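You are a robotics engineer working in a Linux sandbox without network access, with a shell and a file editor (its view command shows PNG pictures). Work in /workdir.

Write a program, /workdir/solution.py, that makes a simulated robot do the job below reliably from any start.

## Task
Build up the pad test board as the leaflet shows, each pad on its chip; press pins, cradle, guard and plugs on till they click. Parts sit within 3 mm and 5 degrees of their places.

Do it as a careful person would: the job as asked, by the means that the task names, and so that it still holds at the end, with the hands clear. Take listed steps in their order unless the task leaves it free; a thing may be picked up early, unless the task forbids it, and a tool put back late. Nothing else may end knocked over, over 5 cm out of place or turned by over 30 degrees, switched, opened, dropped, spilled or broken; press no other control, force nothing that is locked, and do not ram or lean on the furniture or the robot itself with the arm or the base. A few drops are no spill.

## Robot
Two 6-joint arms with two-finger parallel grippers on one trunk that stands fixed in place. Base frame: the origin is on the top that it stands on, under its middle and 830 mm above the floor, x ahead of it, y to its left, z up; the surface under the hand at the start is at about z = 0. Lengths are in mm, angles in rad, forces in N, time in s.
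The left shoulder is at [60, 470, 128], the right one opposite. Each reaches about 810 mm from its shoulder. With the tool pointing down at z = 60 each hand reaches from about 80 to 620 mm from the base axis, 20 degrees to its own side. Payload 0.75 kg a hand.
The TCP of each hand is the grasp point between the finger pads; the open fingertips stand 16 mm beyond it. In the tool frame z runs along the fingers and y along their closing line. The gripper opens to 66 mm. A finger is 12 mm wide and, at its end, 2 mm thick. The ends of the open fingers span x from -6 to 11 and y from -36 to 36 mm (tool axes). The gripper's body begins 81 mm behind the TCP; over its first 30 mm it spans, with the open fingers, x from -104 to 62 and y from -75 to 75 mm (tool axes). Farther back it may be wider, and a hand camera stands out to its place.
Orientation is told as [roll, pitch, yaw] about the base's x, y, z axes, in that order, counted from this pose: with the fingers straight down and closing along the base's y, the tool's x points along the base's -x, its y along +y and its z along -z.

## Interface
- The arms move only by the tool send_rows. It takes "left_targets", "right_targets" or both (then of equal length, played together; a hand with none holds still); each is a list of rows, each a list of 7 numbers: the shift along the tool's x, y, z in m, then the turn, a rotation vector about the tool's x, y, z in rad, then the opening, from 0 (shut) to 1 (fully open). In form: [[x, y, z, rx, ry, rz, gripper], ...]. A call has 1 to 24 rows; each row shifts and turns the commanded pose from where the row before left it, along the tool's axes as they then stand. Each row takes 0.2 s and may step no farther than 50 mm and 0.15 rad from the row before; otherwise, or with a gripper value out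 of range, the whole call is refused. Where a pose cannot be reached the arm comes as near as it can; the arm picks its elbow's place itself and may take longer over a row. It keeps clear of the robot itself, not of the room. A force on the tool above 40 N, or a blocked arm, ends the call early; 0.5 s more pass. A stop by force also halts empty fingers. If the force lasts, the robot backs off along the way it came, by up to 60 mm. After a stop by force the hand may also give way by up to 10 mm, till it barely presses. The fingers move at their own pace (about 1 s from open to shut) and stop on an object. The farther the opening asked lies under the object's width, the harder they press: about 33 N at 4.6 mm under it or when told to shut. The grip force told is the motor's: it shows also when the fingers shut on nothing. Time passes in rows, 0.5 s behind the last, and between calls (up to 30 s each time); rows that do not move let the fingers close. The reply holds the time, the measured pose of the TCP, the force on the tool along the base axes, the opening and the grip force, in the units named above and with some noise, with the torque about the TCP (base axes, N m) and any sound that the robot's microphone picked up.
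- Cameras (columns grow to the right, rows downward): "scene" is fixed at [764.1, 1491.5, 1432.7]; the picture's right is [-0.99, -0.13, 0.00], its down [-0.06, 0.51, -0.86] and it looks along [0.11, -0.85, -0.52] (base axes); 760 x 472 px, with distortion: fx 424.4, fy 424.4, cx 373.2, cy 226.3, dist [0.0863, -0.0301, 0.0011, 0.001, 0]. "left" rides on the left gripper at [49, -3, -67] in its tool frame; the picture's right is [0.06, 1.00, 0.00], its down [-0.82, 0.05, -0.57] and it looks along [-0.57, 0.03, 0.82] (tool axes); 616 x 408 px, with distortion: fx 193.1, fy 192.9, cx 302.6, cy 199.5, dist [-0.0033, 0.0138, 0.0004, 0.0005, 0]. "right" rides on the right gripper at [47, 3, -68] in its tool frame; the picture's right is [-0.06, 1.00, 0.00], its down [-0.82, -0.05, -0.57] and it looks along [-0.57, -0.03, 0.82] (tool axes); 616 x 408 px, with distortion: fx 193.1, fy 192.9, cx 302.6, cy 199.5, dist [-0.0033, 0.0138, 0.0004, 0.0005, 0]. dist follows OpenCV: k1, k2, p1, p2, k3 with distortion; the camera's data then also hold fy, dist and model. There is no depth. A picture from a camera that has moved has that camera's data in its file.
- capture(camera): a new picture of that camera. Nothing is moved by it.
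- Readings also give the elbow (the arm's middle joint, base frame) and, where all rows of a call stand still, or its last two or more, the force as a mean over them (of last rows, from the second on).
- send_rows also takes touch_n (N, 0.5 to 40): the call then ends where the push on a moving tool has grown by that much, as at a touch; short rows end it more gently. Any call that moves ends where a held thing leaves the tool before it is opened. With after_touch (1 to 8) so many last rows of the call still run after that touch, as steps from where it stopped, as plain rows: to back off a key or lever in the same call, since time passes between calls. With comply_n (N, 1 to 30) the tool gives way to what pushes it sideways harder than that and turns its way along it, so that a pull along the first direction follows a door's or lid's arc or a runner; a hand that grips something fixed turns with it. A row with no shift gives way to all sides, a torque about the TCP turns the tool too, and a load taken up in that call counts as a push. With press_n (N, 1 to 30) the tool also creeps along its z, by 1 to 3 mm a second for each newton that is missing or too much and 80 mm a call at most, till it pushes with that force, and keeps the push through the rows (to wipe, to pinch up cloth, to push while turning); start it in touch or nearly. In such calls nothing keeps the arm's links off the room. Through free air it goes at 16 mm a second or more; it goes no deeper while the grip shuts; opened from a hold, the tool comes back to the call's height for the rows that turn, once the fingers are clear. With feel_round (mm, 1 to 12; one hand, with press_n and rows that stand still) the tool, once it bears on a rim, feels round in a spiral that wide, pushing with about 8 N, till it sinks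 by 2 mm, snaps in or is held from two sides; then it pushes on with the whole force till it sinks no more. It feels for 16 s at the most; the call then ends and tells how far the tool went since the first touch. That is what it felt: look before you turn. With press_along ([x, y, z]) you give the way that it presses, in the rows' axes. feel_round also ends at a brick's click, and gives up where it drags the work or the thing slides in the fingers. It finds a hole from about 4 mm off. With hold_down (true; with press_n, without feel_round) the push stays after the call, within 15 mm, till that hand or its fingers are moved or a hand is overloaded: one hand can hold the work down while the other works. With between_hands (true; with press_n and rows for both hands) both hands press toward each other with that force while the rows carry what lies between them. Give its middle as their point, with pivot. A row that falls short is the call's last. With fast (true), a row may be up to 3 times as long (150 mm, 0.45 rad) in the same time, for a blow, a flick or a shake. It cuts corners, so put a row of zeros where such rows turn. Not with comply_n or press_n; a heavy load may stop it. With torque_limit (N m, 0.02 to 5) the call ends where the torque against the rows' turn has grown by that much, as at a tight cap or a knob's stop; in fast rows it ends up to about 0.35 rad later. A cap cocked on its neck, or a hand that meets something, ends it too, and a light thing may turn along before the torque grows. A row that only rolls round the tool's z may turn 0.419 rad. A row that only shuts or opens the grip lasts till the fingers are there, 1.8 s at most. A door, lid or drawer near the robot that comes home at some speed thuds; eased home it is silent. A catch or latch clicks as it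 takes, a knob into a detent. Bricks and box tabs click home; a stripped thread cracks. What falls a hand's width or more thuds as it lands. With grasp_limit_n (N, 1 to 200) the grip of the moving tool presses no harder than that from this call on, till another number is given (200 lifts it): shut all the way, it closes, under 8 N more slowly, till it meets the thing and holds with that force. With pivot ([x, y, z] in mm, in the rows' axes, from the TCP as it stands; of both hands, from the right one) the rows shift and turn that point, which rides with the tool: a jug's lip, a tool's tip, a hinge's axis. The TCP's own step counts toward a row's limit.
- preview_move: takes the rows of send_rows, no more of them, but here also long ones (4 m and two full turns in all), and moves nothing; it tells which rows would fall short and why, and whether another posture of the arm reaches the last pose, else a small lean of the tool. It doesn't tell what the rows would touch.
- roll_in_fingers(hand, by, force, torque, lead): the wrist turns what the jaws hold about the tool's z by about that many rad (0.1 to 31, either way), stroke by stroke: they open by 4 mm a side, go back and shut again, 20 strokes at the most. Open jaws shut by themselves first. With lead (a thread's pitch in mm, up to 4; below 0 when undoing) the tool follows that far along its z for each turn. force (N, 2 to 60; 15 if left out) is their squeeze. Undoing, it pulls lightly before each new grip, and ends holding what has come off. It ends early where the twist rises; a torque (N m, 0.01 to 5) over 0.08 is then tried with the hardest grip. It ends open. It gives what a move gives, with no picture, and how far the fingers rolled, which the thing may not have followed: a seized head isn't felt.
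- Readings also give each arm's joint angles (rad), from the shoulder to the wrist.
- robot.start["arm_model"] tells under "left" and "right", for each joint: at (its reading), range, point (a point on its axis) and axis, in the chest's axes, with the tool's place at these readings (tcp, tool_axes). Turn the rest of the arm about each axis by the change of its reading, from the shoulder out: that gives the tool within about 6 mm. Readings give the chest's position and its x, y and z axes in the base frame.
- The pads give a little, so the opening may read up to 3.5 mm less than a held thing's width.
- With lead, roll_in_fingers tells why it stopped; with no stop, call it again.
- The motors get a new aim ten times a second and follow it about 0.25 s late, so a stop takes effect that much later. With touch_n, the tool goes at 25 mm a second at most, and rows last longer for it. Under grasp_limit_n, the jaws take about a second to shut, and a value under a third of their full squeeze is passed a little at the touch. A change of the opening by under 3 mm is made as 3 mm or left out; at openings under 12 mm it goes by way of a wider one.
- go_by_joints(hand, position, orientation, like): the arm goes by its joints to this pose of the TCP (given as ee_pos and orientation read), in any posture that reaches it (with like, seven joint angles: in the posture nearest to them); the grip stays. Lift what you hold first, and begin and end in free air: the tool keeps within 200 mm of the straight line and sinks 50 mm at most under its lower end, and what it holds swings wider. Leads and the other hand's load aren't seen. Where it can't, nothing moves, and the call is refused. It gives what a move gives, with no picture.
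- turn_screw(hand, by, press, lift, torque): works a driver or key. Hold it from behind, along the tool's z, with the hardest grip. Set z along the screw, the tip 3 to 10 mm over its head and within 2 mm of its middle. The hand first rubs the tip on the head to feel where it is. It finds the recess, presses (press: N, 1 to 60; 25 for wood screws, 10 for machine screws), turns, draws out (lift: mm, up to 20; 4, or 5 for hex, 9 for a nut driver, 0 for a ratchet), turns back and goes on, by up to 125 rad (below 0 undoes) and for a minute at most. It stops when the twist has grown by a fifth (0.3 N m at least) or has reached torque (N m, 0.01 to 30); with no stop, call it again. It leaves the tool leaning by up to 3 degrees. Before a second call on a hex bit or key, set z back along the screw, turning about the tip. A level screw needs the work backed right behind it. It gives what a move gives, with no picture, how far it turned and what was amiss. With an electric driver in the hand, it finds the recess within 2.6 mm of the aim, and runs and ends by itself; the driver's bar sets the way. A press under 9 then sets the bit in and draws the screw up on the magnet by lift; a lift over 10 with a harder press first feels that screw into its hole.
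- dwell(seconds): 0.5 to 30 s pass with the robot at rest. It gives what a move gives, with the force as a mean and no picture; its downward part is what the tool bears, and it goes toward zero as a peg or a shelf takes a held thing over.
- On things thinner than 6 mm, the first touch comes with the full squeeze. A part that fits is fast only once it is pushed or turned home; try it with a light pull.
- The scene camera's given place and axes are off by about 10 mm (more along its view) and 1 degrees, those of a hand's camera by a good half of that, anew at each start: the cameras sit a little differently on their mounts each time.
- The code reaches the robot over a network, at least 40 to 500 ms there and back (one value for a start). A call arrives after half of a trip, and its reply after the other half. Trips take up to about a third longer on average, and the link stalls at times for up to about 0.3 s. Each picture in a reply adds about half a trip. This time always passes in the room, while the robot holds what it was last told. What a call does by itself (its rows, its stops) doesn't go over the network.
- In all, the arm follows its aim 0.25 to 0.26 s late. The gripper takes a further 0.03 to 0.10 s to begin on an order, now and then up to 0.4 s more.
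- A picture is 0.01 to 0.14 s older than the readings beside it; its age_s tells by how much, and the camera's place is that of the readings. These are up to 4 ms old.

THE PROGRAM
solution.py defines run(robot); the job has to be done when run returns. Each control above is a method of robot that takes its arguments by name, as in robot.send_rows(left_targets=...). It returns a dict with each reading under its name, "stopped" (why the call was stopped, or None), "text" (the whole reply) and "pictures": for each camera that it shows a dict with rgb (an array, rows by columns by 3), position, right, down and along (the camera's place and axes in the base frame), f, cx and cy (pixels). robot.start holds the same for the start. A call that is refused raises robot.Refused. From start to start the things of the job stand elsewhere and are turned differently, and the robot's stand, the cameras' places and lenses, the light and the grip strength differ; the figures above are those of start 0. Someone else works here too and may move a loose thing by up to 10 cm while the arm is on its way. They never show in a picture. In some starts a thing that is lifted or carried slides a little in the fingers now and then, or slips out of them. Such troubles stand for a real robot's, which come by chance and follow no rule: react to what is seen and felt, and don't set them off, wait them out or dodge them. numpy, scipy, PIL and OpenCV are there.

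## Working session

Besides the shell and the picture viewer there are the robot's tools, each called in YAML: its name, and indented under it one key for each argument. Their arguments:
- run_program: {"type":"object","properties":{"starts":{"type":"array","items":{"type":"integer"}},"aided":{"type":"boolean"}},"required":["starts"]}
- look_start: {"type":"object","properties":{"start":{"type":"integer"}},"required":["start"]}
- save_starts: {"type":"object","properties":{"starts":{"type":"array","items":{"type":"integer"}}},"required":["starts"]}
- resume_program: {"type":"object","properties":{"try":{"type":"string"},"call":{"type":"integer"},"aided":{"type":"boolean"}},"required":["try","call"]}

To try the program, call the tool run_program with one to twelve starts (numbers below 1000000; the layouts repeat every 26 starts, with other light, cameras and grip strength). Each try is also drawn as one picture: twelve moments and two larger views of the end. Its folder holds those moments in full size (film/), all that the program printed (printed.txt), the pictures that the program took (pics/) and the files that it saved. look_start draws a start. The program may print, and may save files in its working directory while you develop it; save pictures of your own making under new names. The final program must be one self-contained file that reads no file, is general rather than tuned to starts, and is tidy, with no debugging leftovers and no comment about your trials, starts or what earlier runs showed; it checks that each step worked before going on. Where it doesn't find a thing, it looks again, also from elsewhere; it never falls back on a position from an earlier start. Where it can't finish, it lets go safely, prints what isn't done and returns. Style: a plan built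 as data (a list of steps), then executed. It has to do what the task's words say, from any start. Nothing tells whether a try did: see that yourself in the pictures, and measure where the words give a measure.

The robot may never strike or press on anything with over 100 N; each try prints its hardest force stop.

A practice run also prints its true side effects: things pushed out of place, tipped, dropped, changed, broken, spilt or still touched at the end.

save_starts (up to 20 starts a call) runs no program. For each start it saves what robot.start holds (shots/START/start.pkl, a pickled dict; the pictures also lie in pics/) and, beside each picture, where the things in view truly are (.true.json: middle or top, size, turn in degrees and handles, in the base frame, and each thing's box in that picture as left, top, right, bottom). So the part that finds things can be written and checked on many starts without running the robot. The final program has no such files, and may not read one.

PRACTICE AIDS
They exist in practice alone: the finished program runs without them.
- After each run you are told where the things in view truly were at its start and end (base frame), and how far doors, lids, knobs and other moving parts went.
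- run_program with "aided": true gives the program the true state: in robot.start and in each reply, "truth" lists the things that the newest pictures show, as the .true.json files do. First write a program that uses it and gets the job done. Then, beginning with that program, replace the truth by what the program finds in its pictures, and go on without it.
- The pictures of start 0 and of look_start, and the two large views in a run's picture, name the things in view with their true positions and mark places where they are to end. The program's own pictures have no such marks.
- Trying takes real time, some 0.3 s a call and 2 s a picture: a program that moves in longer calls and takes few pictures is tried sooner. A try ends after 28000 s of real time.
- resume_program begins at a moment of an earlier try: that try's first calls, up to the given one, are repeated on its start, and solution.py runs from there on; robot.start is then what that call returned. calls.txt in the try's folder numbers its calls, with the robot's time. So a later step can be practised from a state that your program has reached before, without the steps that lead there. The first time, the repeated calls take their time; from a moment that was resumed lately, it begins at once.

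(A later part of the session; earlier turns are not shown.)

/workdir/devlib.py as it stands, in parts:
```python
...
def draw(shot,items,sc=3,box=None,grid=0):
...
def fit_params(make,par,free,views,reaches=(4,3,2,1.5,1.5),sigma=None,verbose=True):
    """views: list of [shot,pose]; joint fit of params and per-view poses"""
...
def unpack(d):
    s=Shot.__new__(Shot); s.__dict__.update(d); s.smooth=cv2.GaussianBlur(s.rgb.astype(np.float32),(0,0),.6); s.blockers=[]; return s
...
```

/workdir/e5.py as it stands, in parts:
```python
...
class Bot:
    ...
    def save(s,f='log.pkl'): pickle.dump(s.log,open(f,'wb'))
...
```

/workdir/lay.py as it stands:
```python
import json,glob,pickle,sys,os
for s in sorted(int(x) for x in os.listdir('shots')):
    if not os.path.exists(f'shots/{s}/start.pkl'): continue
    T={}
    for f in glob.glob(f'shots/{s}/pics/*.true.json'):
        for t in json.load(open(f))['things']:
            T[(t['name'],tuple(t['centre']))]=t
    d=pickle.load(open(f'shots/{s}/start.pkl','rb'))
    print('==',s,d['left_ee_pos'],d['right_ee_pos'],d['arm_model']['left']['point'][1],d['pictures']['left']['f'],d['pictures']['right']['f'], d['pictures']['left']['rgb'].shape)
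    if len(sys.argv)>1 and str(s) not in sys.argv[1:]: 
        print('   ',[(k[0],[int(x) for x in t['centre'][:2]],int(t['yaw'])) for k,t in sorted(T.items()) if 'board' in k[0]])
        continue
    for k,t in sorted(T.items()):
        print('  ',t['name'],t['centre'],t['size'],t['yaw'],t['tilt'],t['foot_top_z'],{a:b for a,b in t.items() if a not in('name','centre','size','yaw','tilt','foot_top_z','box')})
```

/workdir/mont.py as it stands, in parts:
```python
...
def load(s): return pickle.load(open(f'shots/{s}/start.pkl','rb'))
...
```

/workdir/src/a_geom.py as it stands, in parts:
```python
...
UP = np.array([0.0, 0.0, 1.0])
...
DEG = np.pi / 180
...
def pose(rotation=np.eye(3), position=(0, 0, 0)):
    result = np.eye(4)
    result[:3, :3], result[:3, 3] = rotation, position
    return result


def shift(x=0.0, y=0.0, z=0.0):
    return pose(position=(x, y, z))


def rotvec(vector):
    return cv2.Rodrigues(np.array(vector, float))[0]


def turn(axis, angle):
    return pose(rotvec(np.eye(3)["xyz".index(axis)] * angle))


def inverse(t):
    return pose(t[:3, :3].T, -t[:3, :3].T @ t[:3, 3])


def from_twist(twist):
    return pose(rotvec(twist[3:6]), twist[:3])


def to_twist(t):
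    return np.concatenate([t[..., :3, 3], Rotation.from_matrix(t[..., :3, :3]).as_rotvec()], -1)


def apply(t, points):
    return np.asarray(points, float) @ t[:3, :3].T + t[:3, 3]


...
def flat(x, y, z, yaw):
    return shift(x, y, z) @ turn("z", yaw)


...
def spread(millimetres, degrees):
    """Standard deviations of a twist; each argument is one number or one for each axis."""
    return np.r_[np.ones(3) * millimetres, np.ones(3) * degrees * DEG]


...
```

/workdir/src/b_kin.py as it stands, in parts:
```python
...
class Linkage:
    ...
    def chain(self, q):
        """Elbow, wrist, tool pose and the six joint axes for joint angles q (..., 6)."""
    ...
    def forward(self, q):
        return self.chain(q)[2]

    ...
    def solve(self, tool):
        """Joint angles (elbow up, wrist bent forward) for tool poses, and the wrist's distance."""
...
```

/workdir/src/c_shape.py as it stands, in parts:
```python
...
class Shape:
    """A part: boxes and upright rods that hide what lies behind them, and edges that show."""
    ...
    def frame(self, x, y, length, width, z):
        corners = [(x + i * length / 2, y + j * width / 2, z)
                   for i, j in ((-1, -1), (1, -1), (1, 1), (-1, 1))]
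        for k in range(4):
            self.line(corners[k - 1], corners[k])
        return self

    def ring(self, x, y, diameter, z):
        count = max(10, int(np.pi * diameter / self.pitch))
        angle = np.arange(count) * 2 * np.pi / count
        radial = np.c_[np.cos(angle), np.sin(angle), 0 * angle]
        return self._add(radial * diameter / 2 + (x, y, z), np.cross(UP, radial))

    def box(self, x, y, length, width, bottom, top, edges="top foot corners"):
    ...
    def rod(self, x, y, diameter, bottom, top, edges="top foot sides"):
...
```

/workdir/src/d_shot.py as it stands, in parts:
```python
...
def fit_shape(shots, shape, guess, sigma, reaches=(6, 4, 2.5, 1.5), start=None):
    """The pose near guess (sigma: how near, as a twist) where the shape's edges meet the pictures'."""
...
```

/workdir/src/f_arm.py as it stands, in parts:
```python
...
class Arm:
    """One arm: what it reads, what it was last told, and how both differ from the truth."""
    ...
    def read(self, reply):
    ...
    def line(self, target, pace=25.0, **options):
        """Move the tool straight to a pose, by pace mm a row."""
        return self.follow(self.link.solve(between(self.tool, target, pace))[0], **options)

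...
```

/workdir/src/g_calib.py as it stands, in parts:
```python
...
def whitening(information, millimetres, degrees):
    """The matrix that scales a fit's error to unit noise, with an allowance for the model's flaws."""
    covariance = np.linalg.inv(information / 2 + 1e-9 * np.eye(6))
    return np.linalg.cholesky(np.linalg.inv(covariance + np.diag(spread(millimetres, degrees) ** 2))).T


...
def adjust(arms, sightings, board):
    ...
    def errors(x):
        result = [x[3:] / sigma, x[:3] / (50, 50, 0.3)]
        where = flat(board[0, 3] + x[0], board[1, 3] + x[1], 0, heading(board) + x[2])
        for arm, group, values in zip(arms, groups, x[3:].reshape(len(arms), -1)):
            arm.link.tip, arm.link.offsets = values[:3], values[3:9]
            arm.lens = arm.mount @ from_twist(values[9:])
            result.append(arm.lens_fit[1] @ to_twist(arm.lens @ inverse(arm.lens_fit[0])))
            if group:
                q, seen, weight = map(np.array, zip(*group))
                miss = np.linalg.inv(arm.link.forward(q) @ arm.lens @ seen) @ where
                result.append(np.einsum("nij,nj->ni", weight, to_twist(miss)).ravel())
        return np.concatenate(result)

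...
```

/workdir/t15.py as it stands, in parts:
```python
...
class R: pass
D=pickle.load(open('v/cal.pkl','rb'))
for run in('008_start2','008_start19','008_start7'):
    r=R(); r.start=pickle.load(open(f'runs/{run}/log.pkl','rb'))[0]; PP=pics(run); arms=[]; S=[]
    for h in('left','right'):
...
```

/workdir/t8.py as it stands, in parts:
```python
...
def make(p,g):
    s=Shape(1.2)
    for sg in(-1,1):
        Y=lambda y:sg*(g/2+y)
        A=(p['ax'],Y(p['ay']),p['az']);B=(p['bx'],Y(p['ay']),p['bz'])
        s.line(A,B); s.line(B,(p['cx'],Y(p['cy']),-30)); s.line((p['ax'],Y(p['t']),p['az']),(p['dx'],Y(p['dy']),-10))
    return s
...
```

View /workdir/v/a.png

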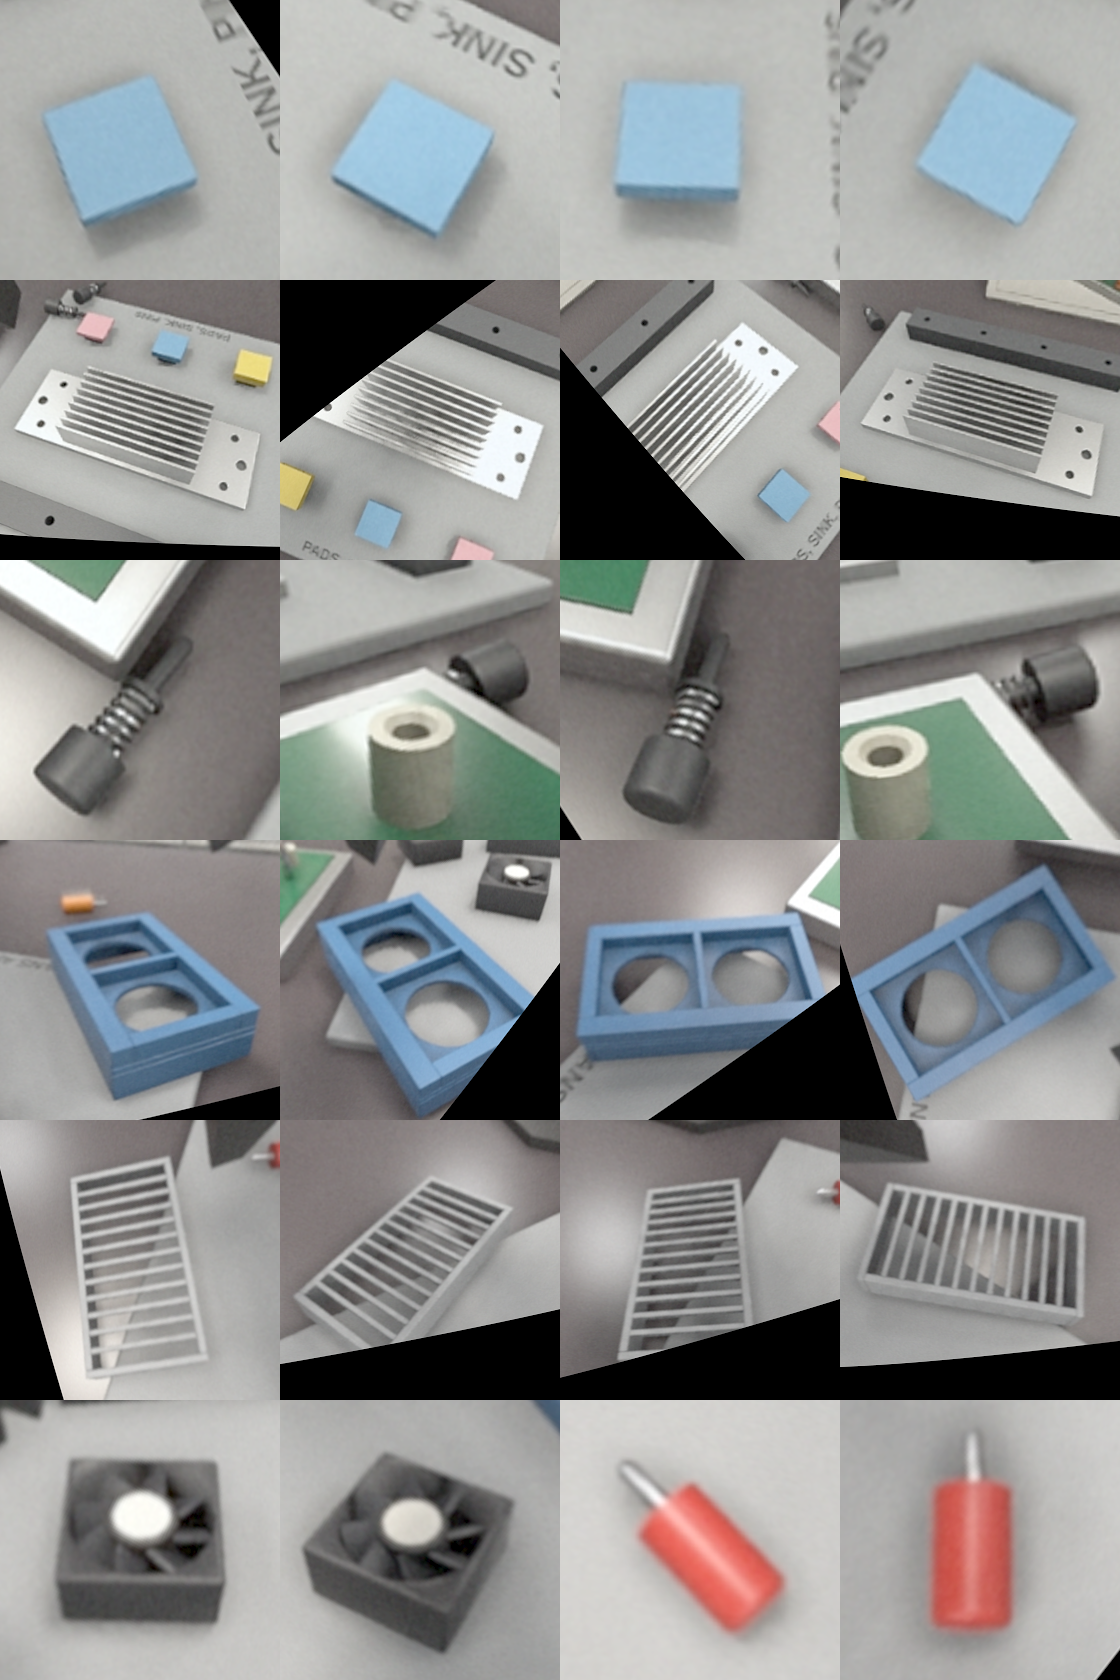

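View /workdir/v/b.png

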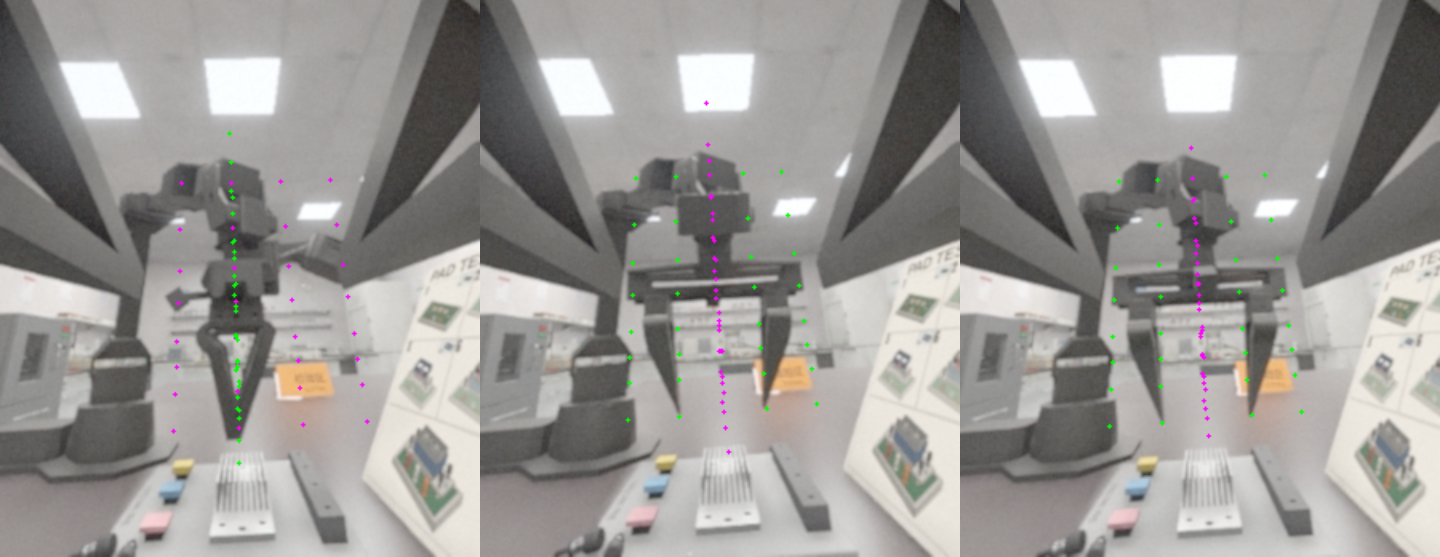

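```bash
cd /workdir && cat > t17.py <<'EOF'
from devlib import *
np.set_printoptions(linewidth=200,suppress=True,precision=2)
V=[unpack(d) for d in pickle.load(open('runs/011_start2/views.pkl','rb'))]
def pad(p): return Shape(1.5).box(0,0,p['l'],p['l'],0,p['h'])
def sink(p):
    s=Shape(2.5).box(0,0,p['l'],p['w'],0,p['t'],'top foot')
    for k in range(-4,5): s.box(0,k*p['pitch'],p['fl'],p['ft'],p['t'],p['h'],'top corners' if abs(k)==4 else '')
    for k in range(-3,4):
        for sg in(-1,1): s.line((-p['fl']/2,k*p['pitch']+sg*p['ft']/2,p['h']),(p['fl']/2,k*p['pitch']+sg*p['ft']/2,p['h']))
    for i in(-1,1):
        s.ring(i*74,0,p['gd'],p['t'])
        for j in(-1,1): s.ring(i*66,j*18,p['pd'],p['t'])
    return s
def cradle(p):
    s=Shape(2).frame(0,0,p['l'],p['w'],p['h']).box(0,0,p['l'],p['w'],0,p['f'],'foot corners')
    for i in(-1,1):
        s.frame(i*p['x'],0,p['p'],p['p'],p['h']).frame(i*p['x'],0,p['p'],p['p'],p['f']).ring(i*p['x'],0,p['d'],p['f'])
        s.box(0,i*(p['w']+p['p'])/4,p['l'],(p['w']-p['p'])/2,0,p['h'],''); e=p['x']+p['p']/2
        s.box(i*(p['l']/2+e)/2,0,p['l']/2-e,p['w'],0,p['h'],'')
    return s.box(0,0,2*p['x']-p['p'],p['w'],0,p['h'],'')
def guard(p):
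    s=Shape(2).box(0,0,p['l'],p['w'],0,p['h']).frame(0,0,p['il'],p['iw'],p['h'])
    for k in range(-5,6):
        for sg in(-1,1): s.line((k*p['pitch']+sg*p['b']/2,-p['iw']/2,p['h']),(k*p['pitch']+sg*p['b']/2,p['iw']/2,p['h']))
    return s
def fan(p): return Shape(2).box(0,0,p['l'],p['l'],0,p['h']).ring(0,0,p['d'],p['h']).ring(0,0,p['hub'],p['hz'])
def pin(p): return Shape(1).rod(0,0,p['hd'],p['hb'],42).rod(0,0,p['sd'],p['ct'],p['hb'],'sides').rod(0,0,p['cd'],p['cb'],p['ct']).rod(0,0,p['d'],2,p['cb'],'sides')
def plug(p): return Shape(1).rod(0,0,p['D'],p['b'],p['h']).rod(0,0,p['d'],1.5,p['b'],'sides')
ims=[]
for name,make,par,H in[('gap pad',pad,dict(l=24,h=6),6),('heat sink',sink,dict(l=164,w=56,t=5,pitch=6,fl=90,ft=1.7,h=30,gd=7,pd=6),30),('fan cradle',cradle,dict(l=97,w=57,h=23,f=14,x=22,p=41,d=34),23),
  ('fan guard',guard,dict(l=92,w=48,h=15,il=86,iw=42,pitch=7.5,b=2),15),('cooling fan',fan,dict(l=40,h=20,d=36,hub=14,hz=20),20),('push pin',pin,dict(hd=14,hb=30,sd=9,ct=16,cb=14,cd=9.5,d=3.6),42),('sensor plug',plug,dict(D=13,b=10,h=32,d=3.8),32)]:
    S=[s for s in V if s.name==name]; t=S[0].truth; print(t); rng=np.random.default_rng(0); sh=make(par); best=None
    for k in range(60):
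        G=flat(*t['centre'],t['yaw']*DEG)@shift(0,0,-H/2)
        if name in('push pin','sensor plug'): G=flat(*t['centre'],t['yaw']*DEG+k%4*np.pi/2)@turn('y',np.pi/2)@shift(0,0,-H/2)
        f=fit_shape(S,sh,G,spread(5,8),(5,4,3,2,1.5),G@from_twist(rng.normal(size=6)*spread(2.5,3)))
        if best is None or f.score>best.score: best=f
    print(best.score,apply(best.pose,(0,0,H/2)),best.pose[:3,2])
    if name=='push pin': S=[S[i] for i in(0,2,3,4)]
    views=[[s,best.pose] for s in S]
    par=fit_params(make,par,list(par),views,(2.5,2,1.5,1.5,1.5),sigma=spread(.7,.5))
    print(np.array([apply(v[1],(0,0,H/2)) for v in views]).T)
    for s,w in views[:2]:
        o=draw(s,[(make(par),w)],1); ims.append(draw(s,[(make(par),w)],min(7,300/max(o.shape[:2]))))
save('v/a.png',ims,5)
EOF
python t17.py
```

```text
{'name': 'gap pad', 'centre': [200.0, 273.0, 19.0], 'size': [24.0, 24.0, 6.0], 'yaw': -90.0, 'tilt': 0, 'foot_top_z': [16.0, 22.0]}
0.6622424638250788 [206.02 271.81  19.5 ] [-0.01 -0.04  1.  ]
l=23.51(0.06) h=5.42(0.20) score 0.8662568631248828
[[206.46 206.29 205.9  205.35]
 [271.44 272.03 271.75 271.95]
 [ 18.94  20.53  20.05  18.69]]
{'name': 'heat sink', 'centre': [277.0, 273.0, 23.0], 'size': [164.0, 56.0, 30.0], 'yaw': -90.0, 'tilt': 0, 'foot_top_z': [8.0, 38.0]}
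0.7315323295958788 [282.63 270.53  21.49] [-0.01 -0.    1.  ]
l=163.50(0.12) w=55.38(0.07) t=5.99(0.11) pitch=5.99(0.01) fl=89.58(0.13) ft=2.13(0.02) h=30.12(0.14) gd=6.78(0.12) pd=5.24(0.08) score 0.8554580254800914
[[282.06 283.44 282.3  282.11 283.43 282.6 ]
 [270.41 270.29 270.79 270.48 268.93 270.09]
 [ 22.29  22.58  21.79  21.62  20.75  21.99]]
{'name': 'fan cradle', 'centre': [178.0, -151.0, 20.0], 'size': [97.0, 57.0, 23.0], 'yaw': 41.0, 'tilt': 0, 'foot_top_z': [8.0, 31.0]}
0.5983638448873241 [ 180.91 -153.56   18.58] [ 0.   -0.01  1.  ]
l=97.15(0.10) w=57.04(0.06) h=22.54(0.07) f=14.61(0.08) x=22.01(0.02) p=41.51(0.04) d=33.87(0.05) score 0.8170057434268476
[[ 181.22  179.76  180.64  180.19  181.21  180.98  180.56]
 [-153.77 -155.36 -153.58 -152.6  -153.51 -153.76 -153.6 ]
 [  18.51   17.37   18.8    18.75   18.     19.4    19.55]]
{'name': 'fan guard', 'centre': [265.0, -380.0, 15.0], 'size': [92.0, 48.0, 15.0], 'yaw': 25.0, 'tilt': 10, 'foot_top_z': [0.0, 29.0]}
0.4741453081223805 [ 267.8  -382.06   12.97] [-0.06 -0.19  0.98]
l=94.27(0.14) w=48.57(0.10) h=13.44(0.16) il=87.96(0.13) iw=43.08(0.07) pitch=7.34(0.01) b=2.38(0.01) score 0.7495384347420895
[[ 268.92  267.22  267.34  267.3   267.31  266.9   267.17]
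 [-382.65 -382.06 -382.75 -383.05 -381.24 -383.06 -381.72]
 [  13.05   13.38   13.68   13.22   14.24   13.52   13.74]]
{'name': 'cooling fan', 'centre': [272.0, -194.0, 18.0], 'size': [40.0, 40.0, 20.0], 'yaw': 172.0, 'tilt': 0, 'foot_top_z': [8.0, 28.0]}
0.5252450365819926 [ 276.02 -196.7    16.26] [-0.03 -0.01  1.  ]
l=39.44(0.07) h=18.80(0.13) d=36.46(0.10) hub=14.61(0.08) hz=19.20(0.16) score 0.7504766164510651
[[ 275.82  275.7   275.83  274.25]
 [-196.73 -196.63 -197.89 -198.01]
 [  17.13   16.75   16.87   15.2 ]]
{'name': 'push pin', 'centre': [302.0, 125.0, 6.0], 'size': [14.0, 14.0, 42.0], 'yaw': 89.0, 'tilt': 83, 'foot_top_z': [-6.0, 18.0]}
0.4381453114716918 [306.79 122.12   3.6 ] [ 0.99 -0.09  0.15]
hd=13.68(0.07) hb=30.00(0.91) sd=8.67(0.10) ct=16.00(0.91) cb=14.00(0.91) cd=9.65(0.11) d=2.80(0.08) score 0.622369826577324
[[307.6  306.9  306.42 305.66]
 [121.85 122.41 121.69 122.25]
 [  3.07   3.1    2.42   2.62]]
{'name': 'sensor plug', 'centre': [190.0, -327.0, 14.0], 'size': [13.0, 13.0, 32.0], 'yaw': 28.0, 'tilt': 90, 'foot_top_z': [7.0, 22.0]}
0.5364679200825383 [ 193.12 -330.3    13.38] [-0.44  0.9  -0.01]
D=12.47(0.04) b=9.78(0.16) h=31.15(0.15) d=1.68(0.09) score 0.8458190144033597
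[[ 193.6   192.89  193.41  193.89  192.92  193.08]
 [-330.91 -329.4  -331.03 -330.13 -330.27 -331.25]
 [  13.3    14.04   14.43   13.3    13.76   12.56]]
```

View /workdir/v/a.png

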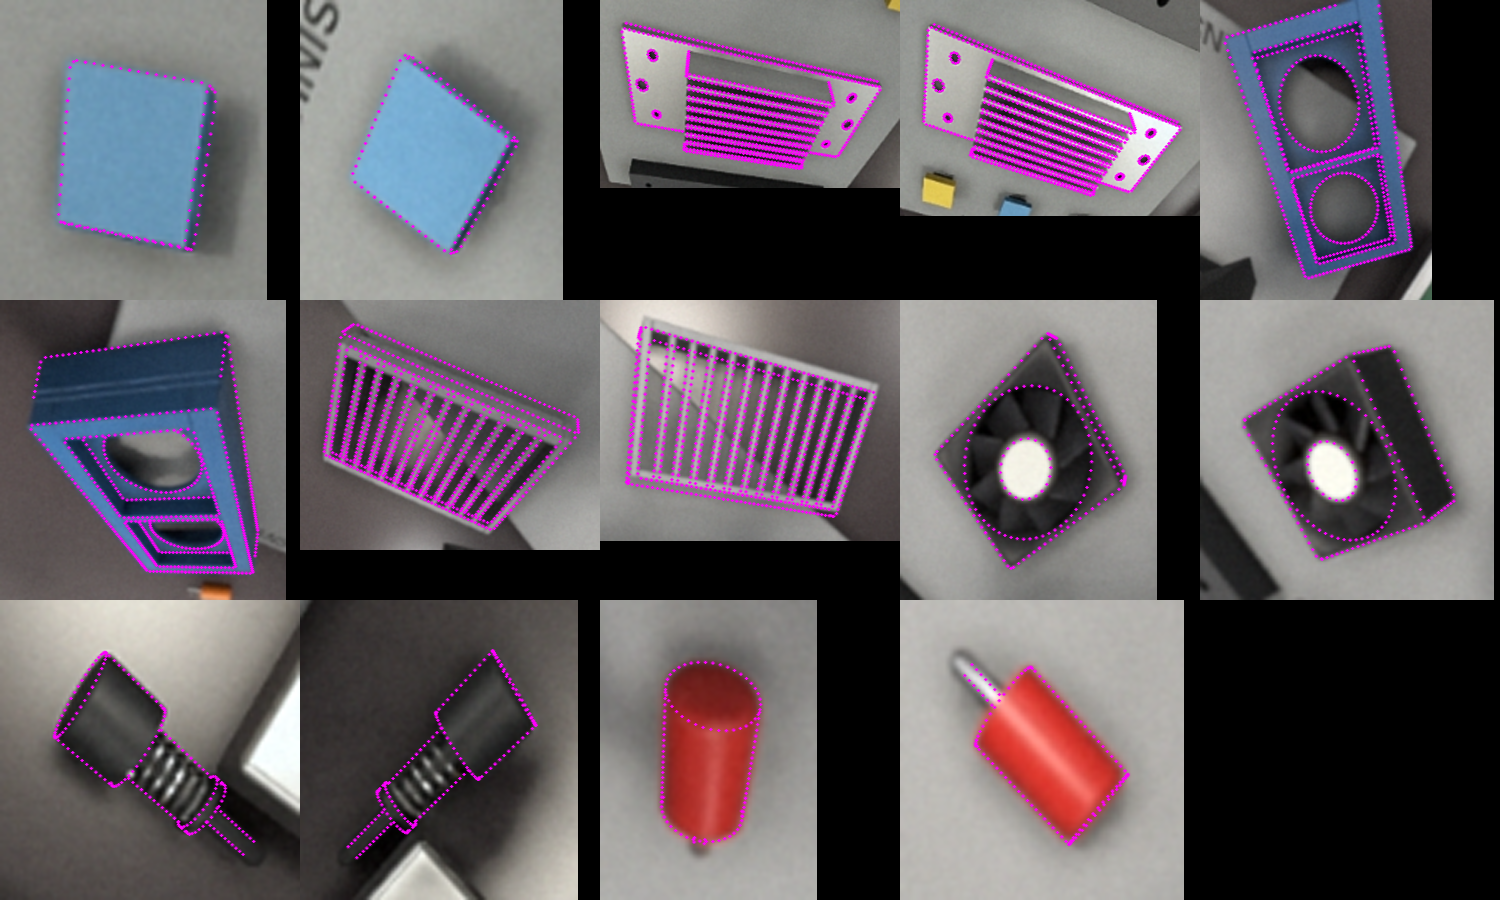

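```bash
cd /workdir && cat > t18.py <<'EOF'
exec(open('t17.py').read().split("ims=[]")[0])
ims=[]; OBS=[]
for name,make,par,H,free in[('gap pad',pad,dict(l=23.6,h=5.7),6,''),('heat sink',sink,dict(l=163.6,w=55.6,t=6,pitch=6,fl=89.6,ft=2.1,h=30,gd=6.8,pd=5.2),30,''),('fan cradle',cradle,dict(l=97,w=57,h=23,f=15,x=22,p=41.5,d=34),23,''),
  ('fan guard',guard,dict(l=91.6,w=47.6,h=14.7,il=85.7,iw=42.1,pitch=7.34,b=2.4),15,'l w h il iw pitch b'),('cooling fan',fan,dict(l=39.5,h=19.8,d=36.4,hub=14.6,hz=20),20,''),('push pin',pin,dict(hd=13.7,hb=29.6,sd=8.7,ct=16.3,cb=14.4,cd=9.6,d=3.6),42,'hd hb sd ct cb cd d'),('sensor plug',plug,dict(D=12.5,b=10.2,h=31.7,d=3.8),32,'')]:
    S=[s for s in V if s.name==name]; t=S[0].truth; rng=np.random.default_rng(0); sh=make(par); best=None
    if name=='push pin': S=[S[i] for i in(0,2,4)]
    for k in range(100):
        G=shift(4,-2.5,-1.5)@flat(*t['centre'],t['yaw']*DEG)
        if name in('push pin','sensor plug'): G=G@turn('z',k%4*np.pi/2)@turn('y',t['tilt']*DEG)
        if name=='fan guard': G=G@pose(rotvec(np.array([np.cos(k),np.sin(k),0])*10*DEG))
        G=G@shift(0,0,-H/2)
        f=fit_shape(S,sh,G,spread(2,4),(3,2,1.5),G@from_twist(rng.normal(size=6)*spread(1,1)))
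        if best is None or f.score>best.score: best=f
    print(name,best.score,apply(best.pose,(0,0,H/2)),best.pose[:3,2])
    views=[[s,best.pose] for s in S]
    if free: par=fit_params(make,par,free.split(),views,(2,1.5,1.5,1.5),sigma=spread(.5,.4))
    sh=make(par)
    for s,w in views:
        f=fit_shape([s],sh,w,spread(3,3),(2,1.5,1.5)); OBS.append((name,s.hand,s.tool,inverse(s.camera)@f.pose,f.information,best.pose,H,t))
    if free:
      for s,w in views[:3]:
        o=draw(s,[(make(par),w)],1); ims.append(draw(s,[(make(par),w)],min(7,350/max(o.shape[:2]))))
save('v/a.png',ims,3); pickle.dump(OBS,open('v/obs.pkl','wb'))
EOF
python t18.py; cat > t19.py <<'EOF'
from devlib import *
np.set_printoptions(linewidth=200,suppress=True,precision=2)
class R: pass
D=pickle.load(open('v/cal.pkl','rb')); OBS=pickle.load(open('v/obs.pkl','rb')); run='008_start2'
r=R(); r.start=pickle.load(open(f'runs/{run}/log.pkl','rb'))[0]
C={'left':([0.69,0.63,0.72],[0.66,0.14,-0.4,-0.15,-2.33,6.25],[41.81,-6.25,-50.9]),'right':([-1.37,-0.43,-0.04],[2.16,0.93,-0.63,-6.67,-0.45,-2.71],[50.63,2.15,-75.39])}
for h in C:
    a=Arm(r,h); a.link.tip=np.array(C[h][0]); a.link.offsets=np.array(C[h][1])*DEG; d=D[run,h]
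    O=[(q,rel,whitening(I,.3,.15),0) for q,rel,I,*_ in d['obs']]; P=[d['TB']]; names=['board']
    for name,hand,tool,rel,I,w,H,t in OBS:
        if hand!=h: continue
        if name not in names: names.append(name); w=w.copy(); w[:3,3]+=np.array(t['centre'])-apply(w,(0,0,H/2)); P.append(w)
        O.append((a.link.solve(tool)[0],rel,whitening(I,.3,.15),names.index(name)))
    q,rel,W,ix=map(np.array,zip(*O)); P=np.array(P); base=copy.deepcopy(a.link)
    for extra in('','s','z','sz','l','g','sgz','slgz','f','sf','sfz','sfzlg','b','sb'):
        sig=np.r_[[.06]*6,[1.5]*3,spread(.2,.3),[5 if 's' in extra else .001]*3,3 if 'z' in extra else .001,[2 if 'l' in extra else .001]*2,[.01 if 'g' in extra else 1e-6]*3,.02 if 'f' in extra else 1e-6,[.01 if 'b' in extra else 1e-6]*6,np.tile(spread(.3,1),len(P))]
        def fun(x):
            y=x*sig; K=copy.copy(base); K.offsets=y[:6]; K.tip=y[6:9]; L=a.mount.copy(); L[:3,3]=C[h][2]; L=L@from_twist(y[9:15]); K.shoulder=base.shoulder+y[15:18]; K.upper=base.upper+y[19]; K.fore=base.fore+y[20]
            e,w,T,ax=base.chain(q); hz=lambda v:(np.cross(v,-UP)*ax[:,1]).sum(1)/300
            dq=np.zeros_like(q); dq[:,1]=y[21]*hz(w-base.shoulder); dq[:,2]=y[22]*hz(w-e); dq[:,4]=y[23]*(np.cross(T[:,:3,2],-UP)*ax[:,4]).sum(1)
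            dq+=y[25:31]*(q-q.mean(0))
            Q=np.array([p@from_twist(v) for p,v in zip(P,y[31:].reshape(-1,6))]); Q[0,2,3]+=y[18]; R2=rel.copy(); R2[:,2,3]*=1+y[24]
            return np.r_[x,np.einsum('nij,nj->ni',W,to_twist(np.linalg.inv(K.forward(q+dq)@L@R2)@Q[ix])).ravel()]
        o=least_squares(fun,np.zeros(len(sig)),loss='soft_l1',f_scale=2); y=o.x*sig
        print(h,extra.ljust(6),round(2*o.cost),y[:6]/DEG,'tip',y[6:9],'sh',y[15:18],'z,l',y[18:21],'g',y[21:24]/DEG,'f%',round(y[24]*100,2),y[25:31]*100 if 'b' in extra else '')
EOF
python t19.py
```

```text
gap pad 0.7268700247433751 [206.07 271.71  19.73] [-0.01 -0.01  1.  ]
heat sink 0.7712550821601144 [282.58 270.47  21.31] [-0.  0.  1.]
fan cradle 0.626709462965867 [ 180.93 -153.48   18.42] [-0.   -0.01  1.  ]
fan guard 0.6528273424536446 [ 269.05 -384.61   13.23] [-0.03 -0.18  0.98]
l=93.10(0.10) w=48.58(0.06) h=14.34(0.11) il=86.96(0.09) iw=42.70(0.05) pitch=7.26(0.01) b=2.37(0.01) score 0.8811081360247824
cooling fan 0.586851291714164 [ 275.66 -197.23   16.46] [0.   0.05 1.  ]
push pin 0.5098781374399393 [307.46 122.09   3.52] [ 0.98 -0.08  0.19]
hd=13.43(0.10) hb=30.43(0.07) sd=8.56(0.11) ct=17.63(0.09) cb=15.07(0.10) cd=9.73(0.13) d=2.70(0.10) score 0.6238880807116916
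sensor plug 0.6353864271705935 [ 193.45 -330.74   13.98] [-0.44  0.9   0.02]
left        391 [ 1.06  0.04 -0.14 -0.37 -2.23  6.07] tip [ 0.43  1.25 -0.79] sh [-0.  0.  0.] z,l [ 0. -0. -0.] g [ 0.  0. -0.] f% -0.0 
left s      223 [ 0.12  0.02 -0.32 -0.38 -2.21  6.05] tip [ 0.45  1.26 -0.57] sh [-7.91 -1.06 -0.63] z,l [ 0. -0.  0.] g [-0. -0.  0.] f% -0.0 
left z      389 [ 1.06 -0.04 -0.12 -0.37 -2.23  6.07] tip [ 0.45  1.26 -0.73] sh [-0.  0.  0.] z,l [ 0.76 -0.   -0.  ] g [ 0.  0. -0.] f% -0.0 
left sz     211 [ 0.11 -0.24 -0.29 -0.36 -2.2   6.05] tip [ 0.52  1.29 -0.49] sh [-8.05 -0.79 -1.28] z,l [2.03 0.   0.  ] g [-0. -0.  0.] f% -0.0 
left l      380 [ 1.07  0.04 -0.16 -0.38 -2.24  6.07] tip [ 0.34  1.24 -1.17] sh [-0.  0.  0.] z,l [ 0.   -0.69 -0.59] g [ 0. -0. -0.] f% -0.0 
left g      376 [ 1.06 -0.06 -0.06 -0.37 -2.19  6.06] tip [ 0.3   1.2  -1.26] sh [-0.  0. -0.] z,l [ 0. -0.  0.] g [ 0.09 -0.03 -0.13] f% -0.0 
left sgz    208 [ 0.09 -0.07 -0.23 -0.37 -2.23  6.06] tip [ 0.52  1.29 -0.13] sh [-8.37 -0.55 -0.59] z,l [1.94 0.   0.  ] g [-0.05 -0.13  0.08] f% -0.0 
left slgz   203 [ 0.08 -0.27 -0.31 -0.38 -2.23  6.06] tip [ 0.5   1.26 -0.04] sh [-8.56 -0.48  0.05] z,l [1.81 0.11 1.14] g [0.06 0.12 0.08] f% 0.0 
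left f      390 [ 1.06  0.02 -0.12 -0.37 -2.24  6.07] tip [ 0.31  1.27 -0.47] sh [-0.  0.  0.] z,l [ 0. -0. -0.] g [ 0.  0. -0.] f% -0.18 
left sf     223 [ 0.12  0.02 -0.32 -0.38 -2.21  6.05] tip [ 0.42  1.26 -0.49] sh [-7.9  -1.07 -0.62] z,l [ 0. -0.  0.] g [-0. -0.  0.] f% -0.05 
left sfz    211 [ 0.11 -0.25 -0.28 -0.36 -2.21  6.05] tip [ 0.45  1.29 -0.29] sh [-8.03 -0.79 -1.27] z,l [2.08 0.   0.  ] g [-0. -0.  0.] f% -0.11 
left sfzlg  203 [ 0.08 -0.29 -0.31 -0.38 -2.23  6.06] tip [ 0.54  1.26 -0.15] sh [-8.59 -0.45  0.05] z,l [1.78 0.14 1.23] g [0.08 0.12 0.09] f% 0.07 
left b      330 [ 1.12 -0.27  0.08 -0.37 -2.11  6.03] tip [ 0.43  1.3  -0.22] sh [-0.  0.  0.] z,l [ 0. -0. -0.] g [ 0. -0. -0.] f% -0.0 [ 0.67  0.53  0.12 -0.2   0.02  0.01]
left sb     216 [ 0.11  0.25 -0.45 -0.38 -2.2   6.05] tip [ 0.45  1.3  -0.31] sh [-8.17 -0.78  0.33] z,l [ 0. -0.  0.] g [-0.  0.  0.] f% -0.0 [ 0.07 -0.14  0.04  0.01 -0.04 -0.  ]
right        494 [ 2.89  0.47 -0.32 -6.64 -0.4  -3.06] tip [-0.79 -0.53 -0.86] sh [ 0.  0. -0.] z,l [0. 0. 0.] g [-0. -0.  0.] f% 0.0 
right s      275 [ 2.17  0.12 -0.14 -6.59 -0.3  -3.03] tip [-0.79 -0.45 -1.45] sh [-1.55  4.91 -2.07] z,l [ 0. -0.  0.] g [-0.  0.  0.] f% 0.0 
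right z      457 [ 2.89  0.29 -0.26 -6.63 -0.41 -3.06] tip [-0.68 -0.51 -0.69] sh [ 0.  0. -0.] z,l [ 4.03 -0.    0.  ] g [-0. -0.  0.] f% -0.0 
right sz     230 [ 2.14 -0.18 -0.12 -6.57 -0.27 -3.03] tip [-0.68 -0.45 -1.35] sh [-1.75  4.73 -2.98] z,l [ 4.82 -0.    0.  ] g [-0. -0.  0.] f% 0.0 
right l      392 [ 2.8   0.38 -0.24 -6.58 -0.21 -3.04] tip [-0.68 -0.52 -0.33] sh [-0.  0. -0.] z,l [0.   1.06 2.47] g [-0.  0.  0.] f% 0.0 
right g      405 [ 2.83  0.98 -0.54 -6.59 -0.32 -3.04] tip [-0.57 -0.59 -0.27] sh [ 0.  0. -0.] z,l [0. 0. 0.] g [-0.33 -0.    0.19] f% 0.0 
right sgz    222 [ 2.12  0.26 -0.37 -6.57 -0.28 -3.03] tip [-0.59 -0.5  -1.08] sh [-2.05  4.5  -1.8 ] z,l [ 4.42 -0.    0.  ] g [-0.14  0.14  0.05] f% 0.0 
right slgz   216 [ 2.11 -0.   -0.29 -6.59 -0.29 -3.03] tip [-0.65 -0.51 -1.03] sh [-2.24  4.55 -0.57] z,l [ 4.32 -0.4   1.25] g [0.02 0.24 0.08] f% 0.0 
right f      494 [ 2.89  0.47 -0.32 -6.64 -0.4  -3.06] tip [-0.77 -0.53 -0.95] sh [ 0.  0. -0.] z,l [0. 0. 0.] g [-0. -0.  0.] f% 0.06 
right sf     273 [ 2.17  0.14 -0.14 -6.59 -0.31 -3.03] tip [-0.69 -0.46 -1.79] sh [-1.51  4.94 -2.01] z,l [ 0. -0.  0.] g [-0.  0.  0.] f% 0.21 
right sfz    229 [ 2.15 -0.17 -0.12 -6.58 -0.27 -3.03] tip [-0.63 -0.46 -1.52] sh [-1.73  4.75 -2.94] z,l [ 4.73 -0.    0.  ] g [-0.  0.  0.] f% 0.11 
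right sfzlg  215 [ 2.11 -0.06 -0.26 -6.59 -0.29 -3.03] tip [-0.58 -0.52 -1.27] sh [-2.24  4.55 -0.43] z,l [ 4.19 -0.36  1.49] g [0.06 0.25 0.09] f% 0.18 
right b      364 [ 2.76  0.75 -0.7  -6.55 -0.36 -3.02] tip [-0.74 -0.48 -0.75] sh [-0.  0. -0.] z,l [0. 0. 0.] g [0. 0. 0.] f% -0.0 [-0.53 -0.61  0.12 -0.1  -0.04 -0.02]
right sb     256 [ 2.14  0.53 -0.31 -6.58 -0.3  -3.04] tip [-0.68 -0.48 -0.79] sh [-1.81  4.69  0.01] z,l [0. 0. 0.] g [0. 0. 0.] f% 0.0 [-0.06 -0.44 -0.13 -0.24 -0.16 -0.01]
```

View /workdir/v/a.png

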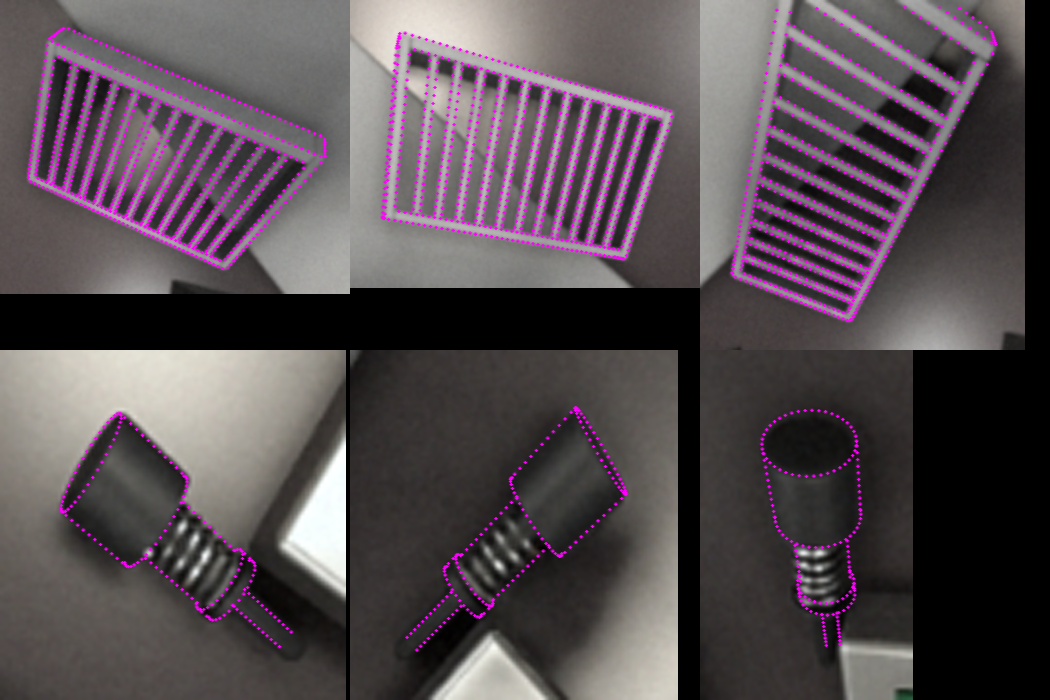

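```bash
cd /workdir && python - <<'EOF'
s=open('t19.py').read()
s=s.replace("for extra in('','s','z','sz','l','g','sgz','slgz','f','sf','sfz','sfzlg','b','sb'):","for extra in('s','st','stz','stzl','stzg','stzf'):")
s=s.replace("[.01 if 'b' in extra else 1e-6]*6","[.02 if 't' in extra else 1e-6]*2,[1e-6]*4").replace("dq+=y[25:31]*(q-q.mean(0))","A=shift(*K.shoulder)@pose(rotvec([y[25],y[26],0]))@shift(*-K.shoulder)").replace("inv(K.forward(q+dq)","inv(A@K.forward(q+dq)").replace("y[25:31]*100 if 'b' in extra else ''","y[25:27]/DEG")
open('t19.py','w').write(s)
EOF
python t19.py; python lay.py 2 | grep -A14 '== 2 ' | grep -i board
```

```text
left s      223 [ 0.12  0.02 -0.32 -0.38 -2.21  6.05] tip [ 0.45  1.26 -0.57] sh [-7.91 -1.06 -0.63] z,l [ 0. -0.  0.] g [-0. -0.  0.] f% -0.0 [ 0. -0.]
left st     217 [ 0.12 -0.2  -0.3  -0.37 -2.2   6.05] tip [ 0.51  1.28 -0.49] sh [-8.22 -1.59 -0.31] z,l [0. 0. 0.] g [-0. -0.  0.] f% -0.0 [ 0.37 -0.12]
left stz    211 [ 0.11 -0.19 -0.3  -0.37 -2.2   6.05] tip [ 0.5   1.29 -0.52] sh [-7.67 -0.34 -1.36] z,l [2.94 0.   0.  ] g [-0. -0.  0.] f% -0.0 [-0.25  0.2 ]
left stzl   204 [ 0.1   0.   -0.31 -0.37 -2.19  6.04] tip [ 0.45  1.26 -0.29] sh [-8.07  0.38 -0.95] z,l [3.11 0.22 0.9 ] g [0. 0. 0.] f% 0.0 [-0.43  0.16]
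left stzg   207 [ 0.09  0.02 -0.24 -0.37 -2.23  6.06] tip [ 0.5   1.29 -0.15] sh [-8.04  0.06 -0.84] z,l [3.03 0.   0.  ] g [-0.06 -0.14  0.08] f% -0.0 [-0.32  0.18]
left stzf   210 [ 0.11 -0.21 -0.29 -0.37 -2.21  6.05] tip [ 0.43  1.29 -0.31] sh [-7.62 -0.35 -1.29] z,l [2.99 0.   0.  ] g [-0. -0.  0.] f% -0.12 [-0.24  0.21]
right s      275 [ 2.17  0.12 -0.14 -6.59 -0.3  -3.03] tip [-0.79 -0.45 -1.45] sh [-1.55  4.91 -2.07] z,l [ 0. -0.  0.] g [-0.  0.  0.] f% 0.0 [-0. -0.]
right st     221 [ 2.12 -0.51 -0.08 -6.56 -0.24 -3.03] tip [-0.56 -0.43 -1.23] sh [-1.    6.76  0.54] z,l [ 0. -0.  0.] g [-0.  0.  0.] f% 0.0 [-1.06  0.45]
right stz    207 [ 2.12 -0.53 -0.09 -6.56 -0.23 -3.03] tip [-0.55 -0.44 -1.23] sh [-1.73  5.95 -1.62] z,l [ 2.84 -0.    0.  ] g [-0. -0.  0.] f% 0.0 [-0.69  0.1 ]
right stzl   203 [ 2.12 -0.37 -0.09 -6.57 -0.22 -3.04] tip [-0.58 -0.47 -1.25] sh [-2.    5.78 -0.91] z,l [ 2.87 -0.3   0.55] g [0. 0. 0.] f% 0.0 [-0.59  0.02]
right stzg   205 [ 2.11 -0.33 -0.21 -6.56 -0.26 -3.03] tip [-0.5  -0.46 -0.99] sh [-1.97  5.71 -1.18] z,l [ 2.89 -0.    0.  ] g [-0.06  0.08  0.06] f% 0.0 [-0.63  0.08]
right stzf   207 [ 2.12 -0.53 -0.08 -6.56 -0.23 -3.03] tip [-0.54 -0.44 -1.28] sh [-1.73  5.94 -1.62] z,l [ 2.83 -0.    0.  ] g [-0.  0.  0.] f% 0.03 [-0.68  0.1 ]
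   pad test board [240.0, 20.0, 22.0] [200.0, 116.0, 44.0] -90.0 0 [0.0, 44.0] {}
```

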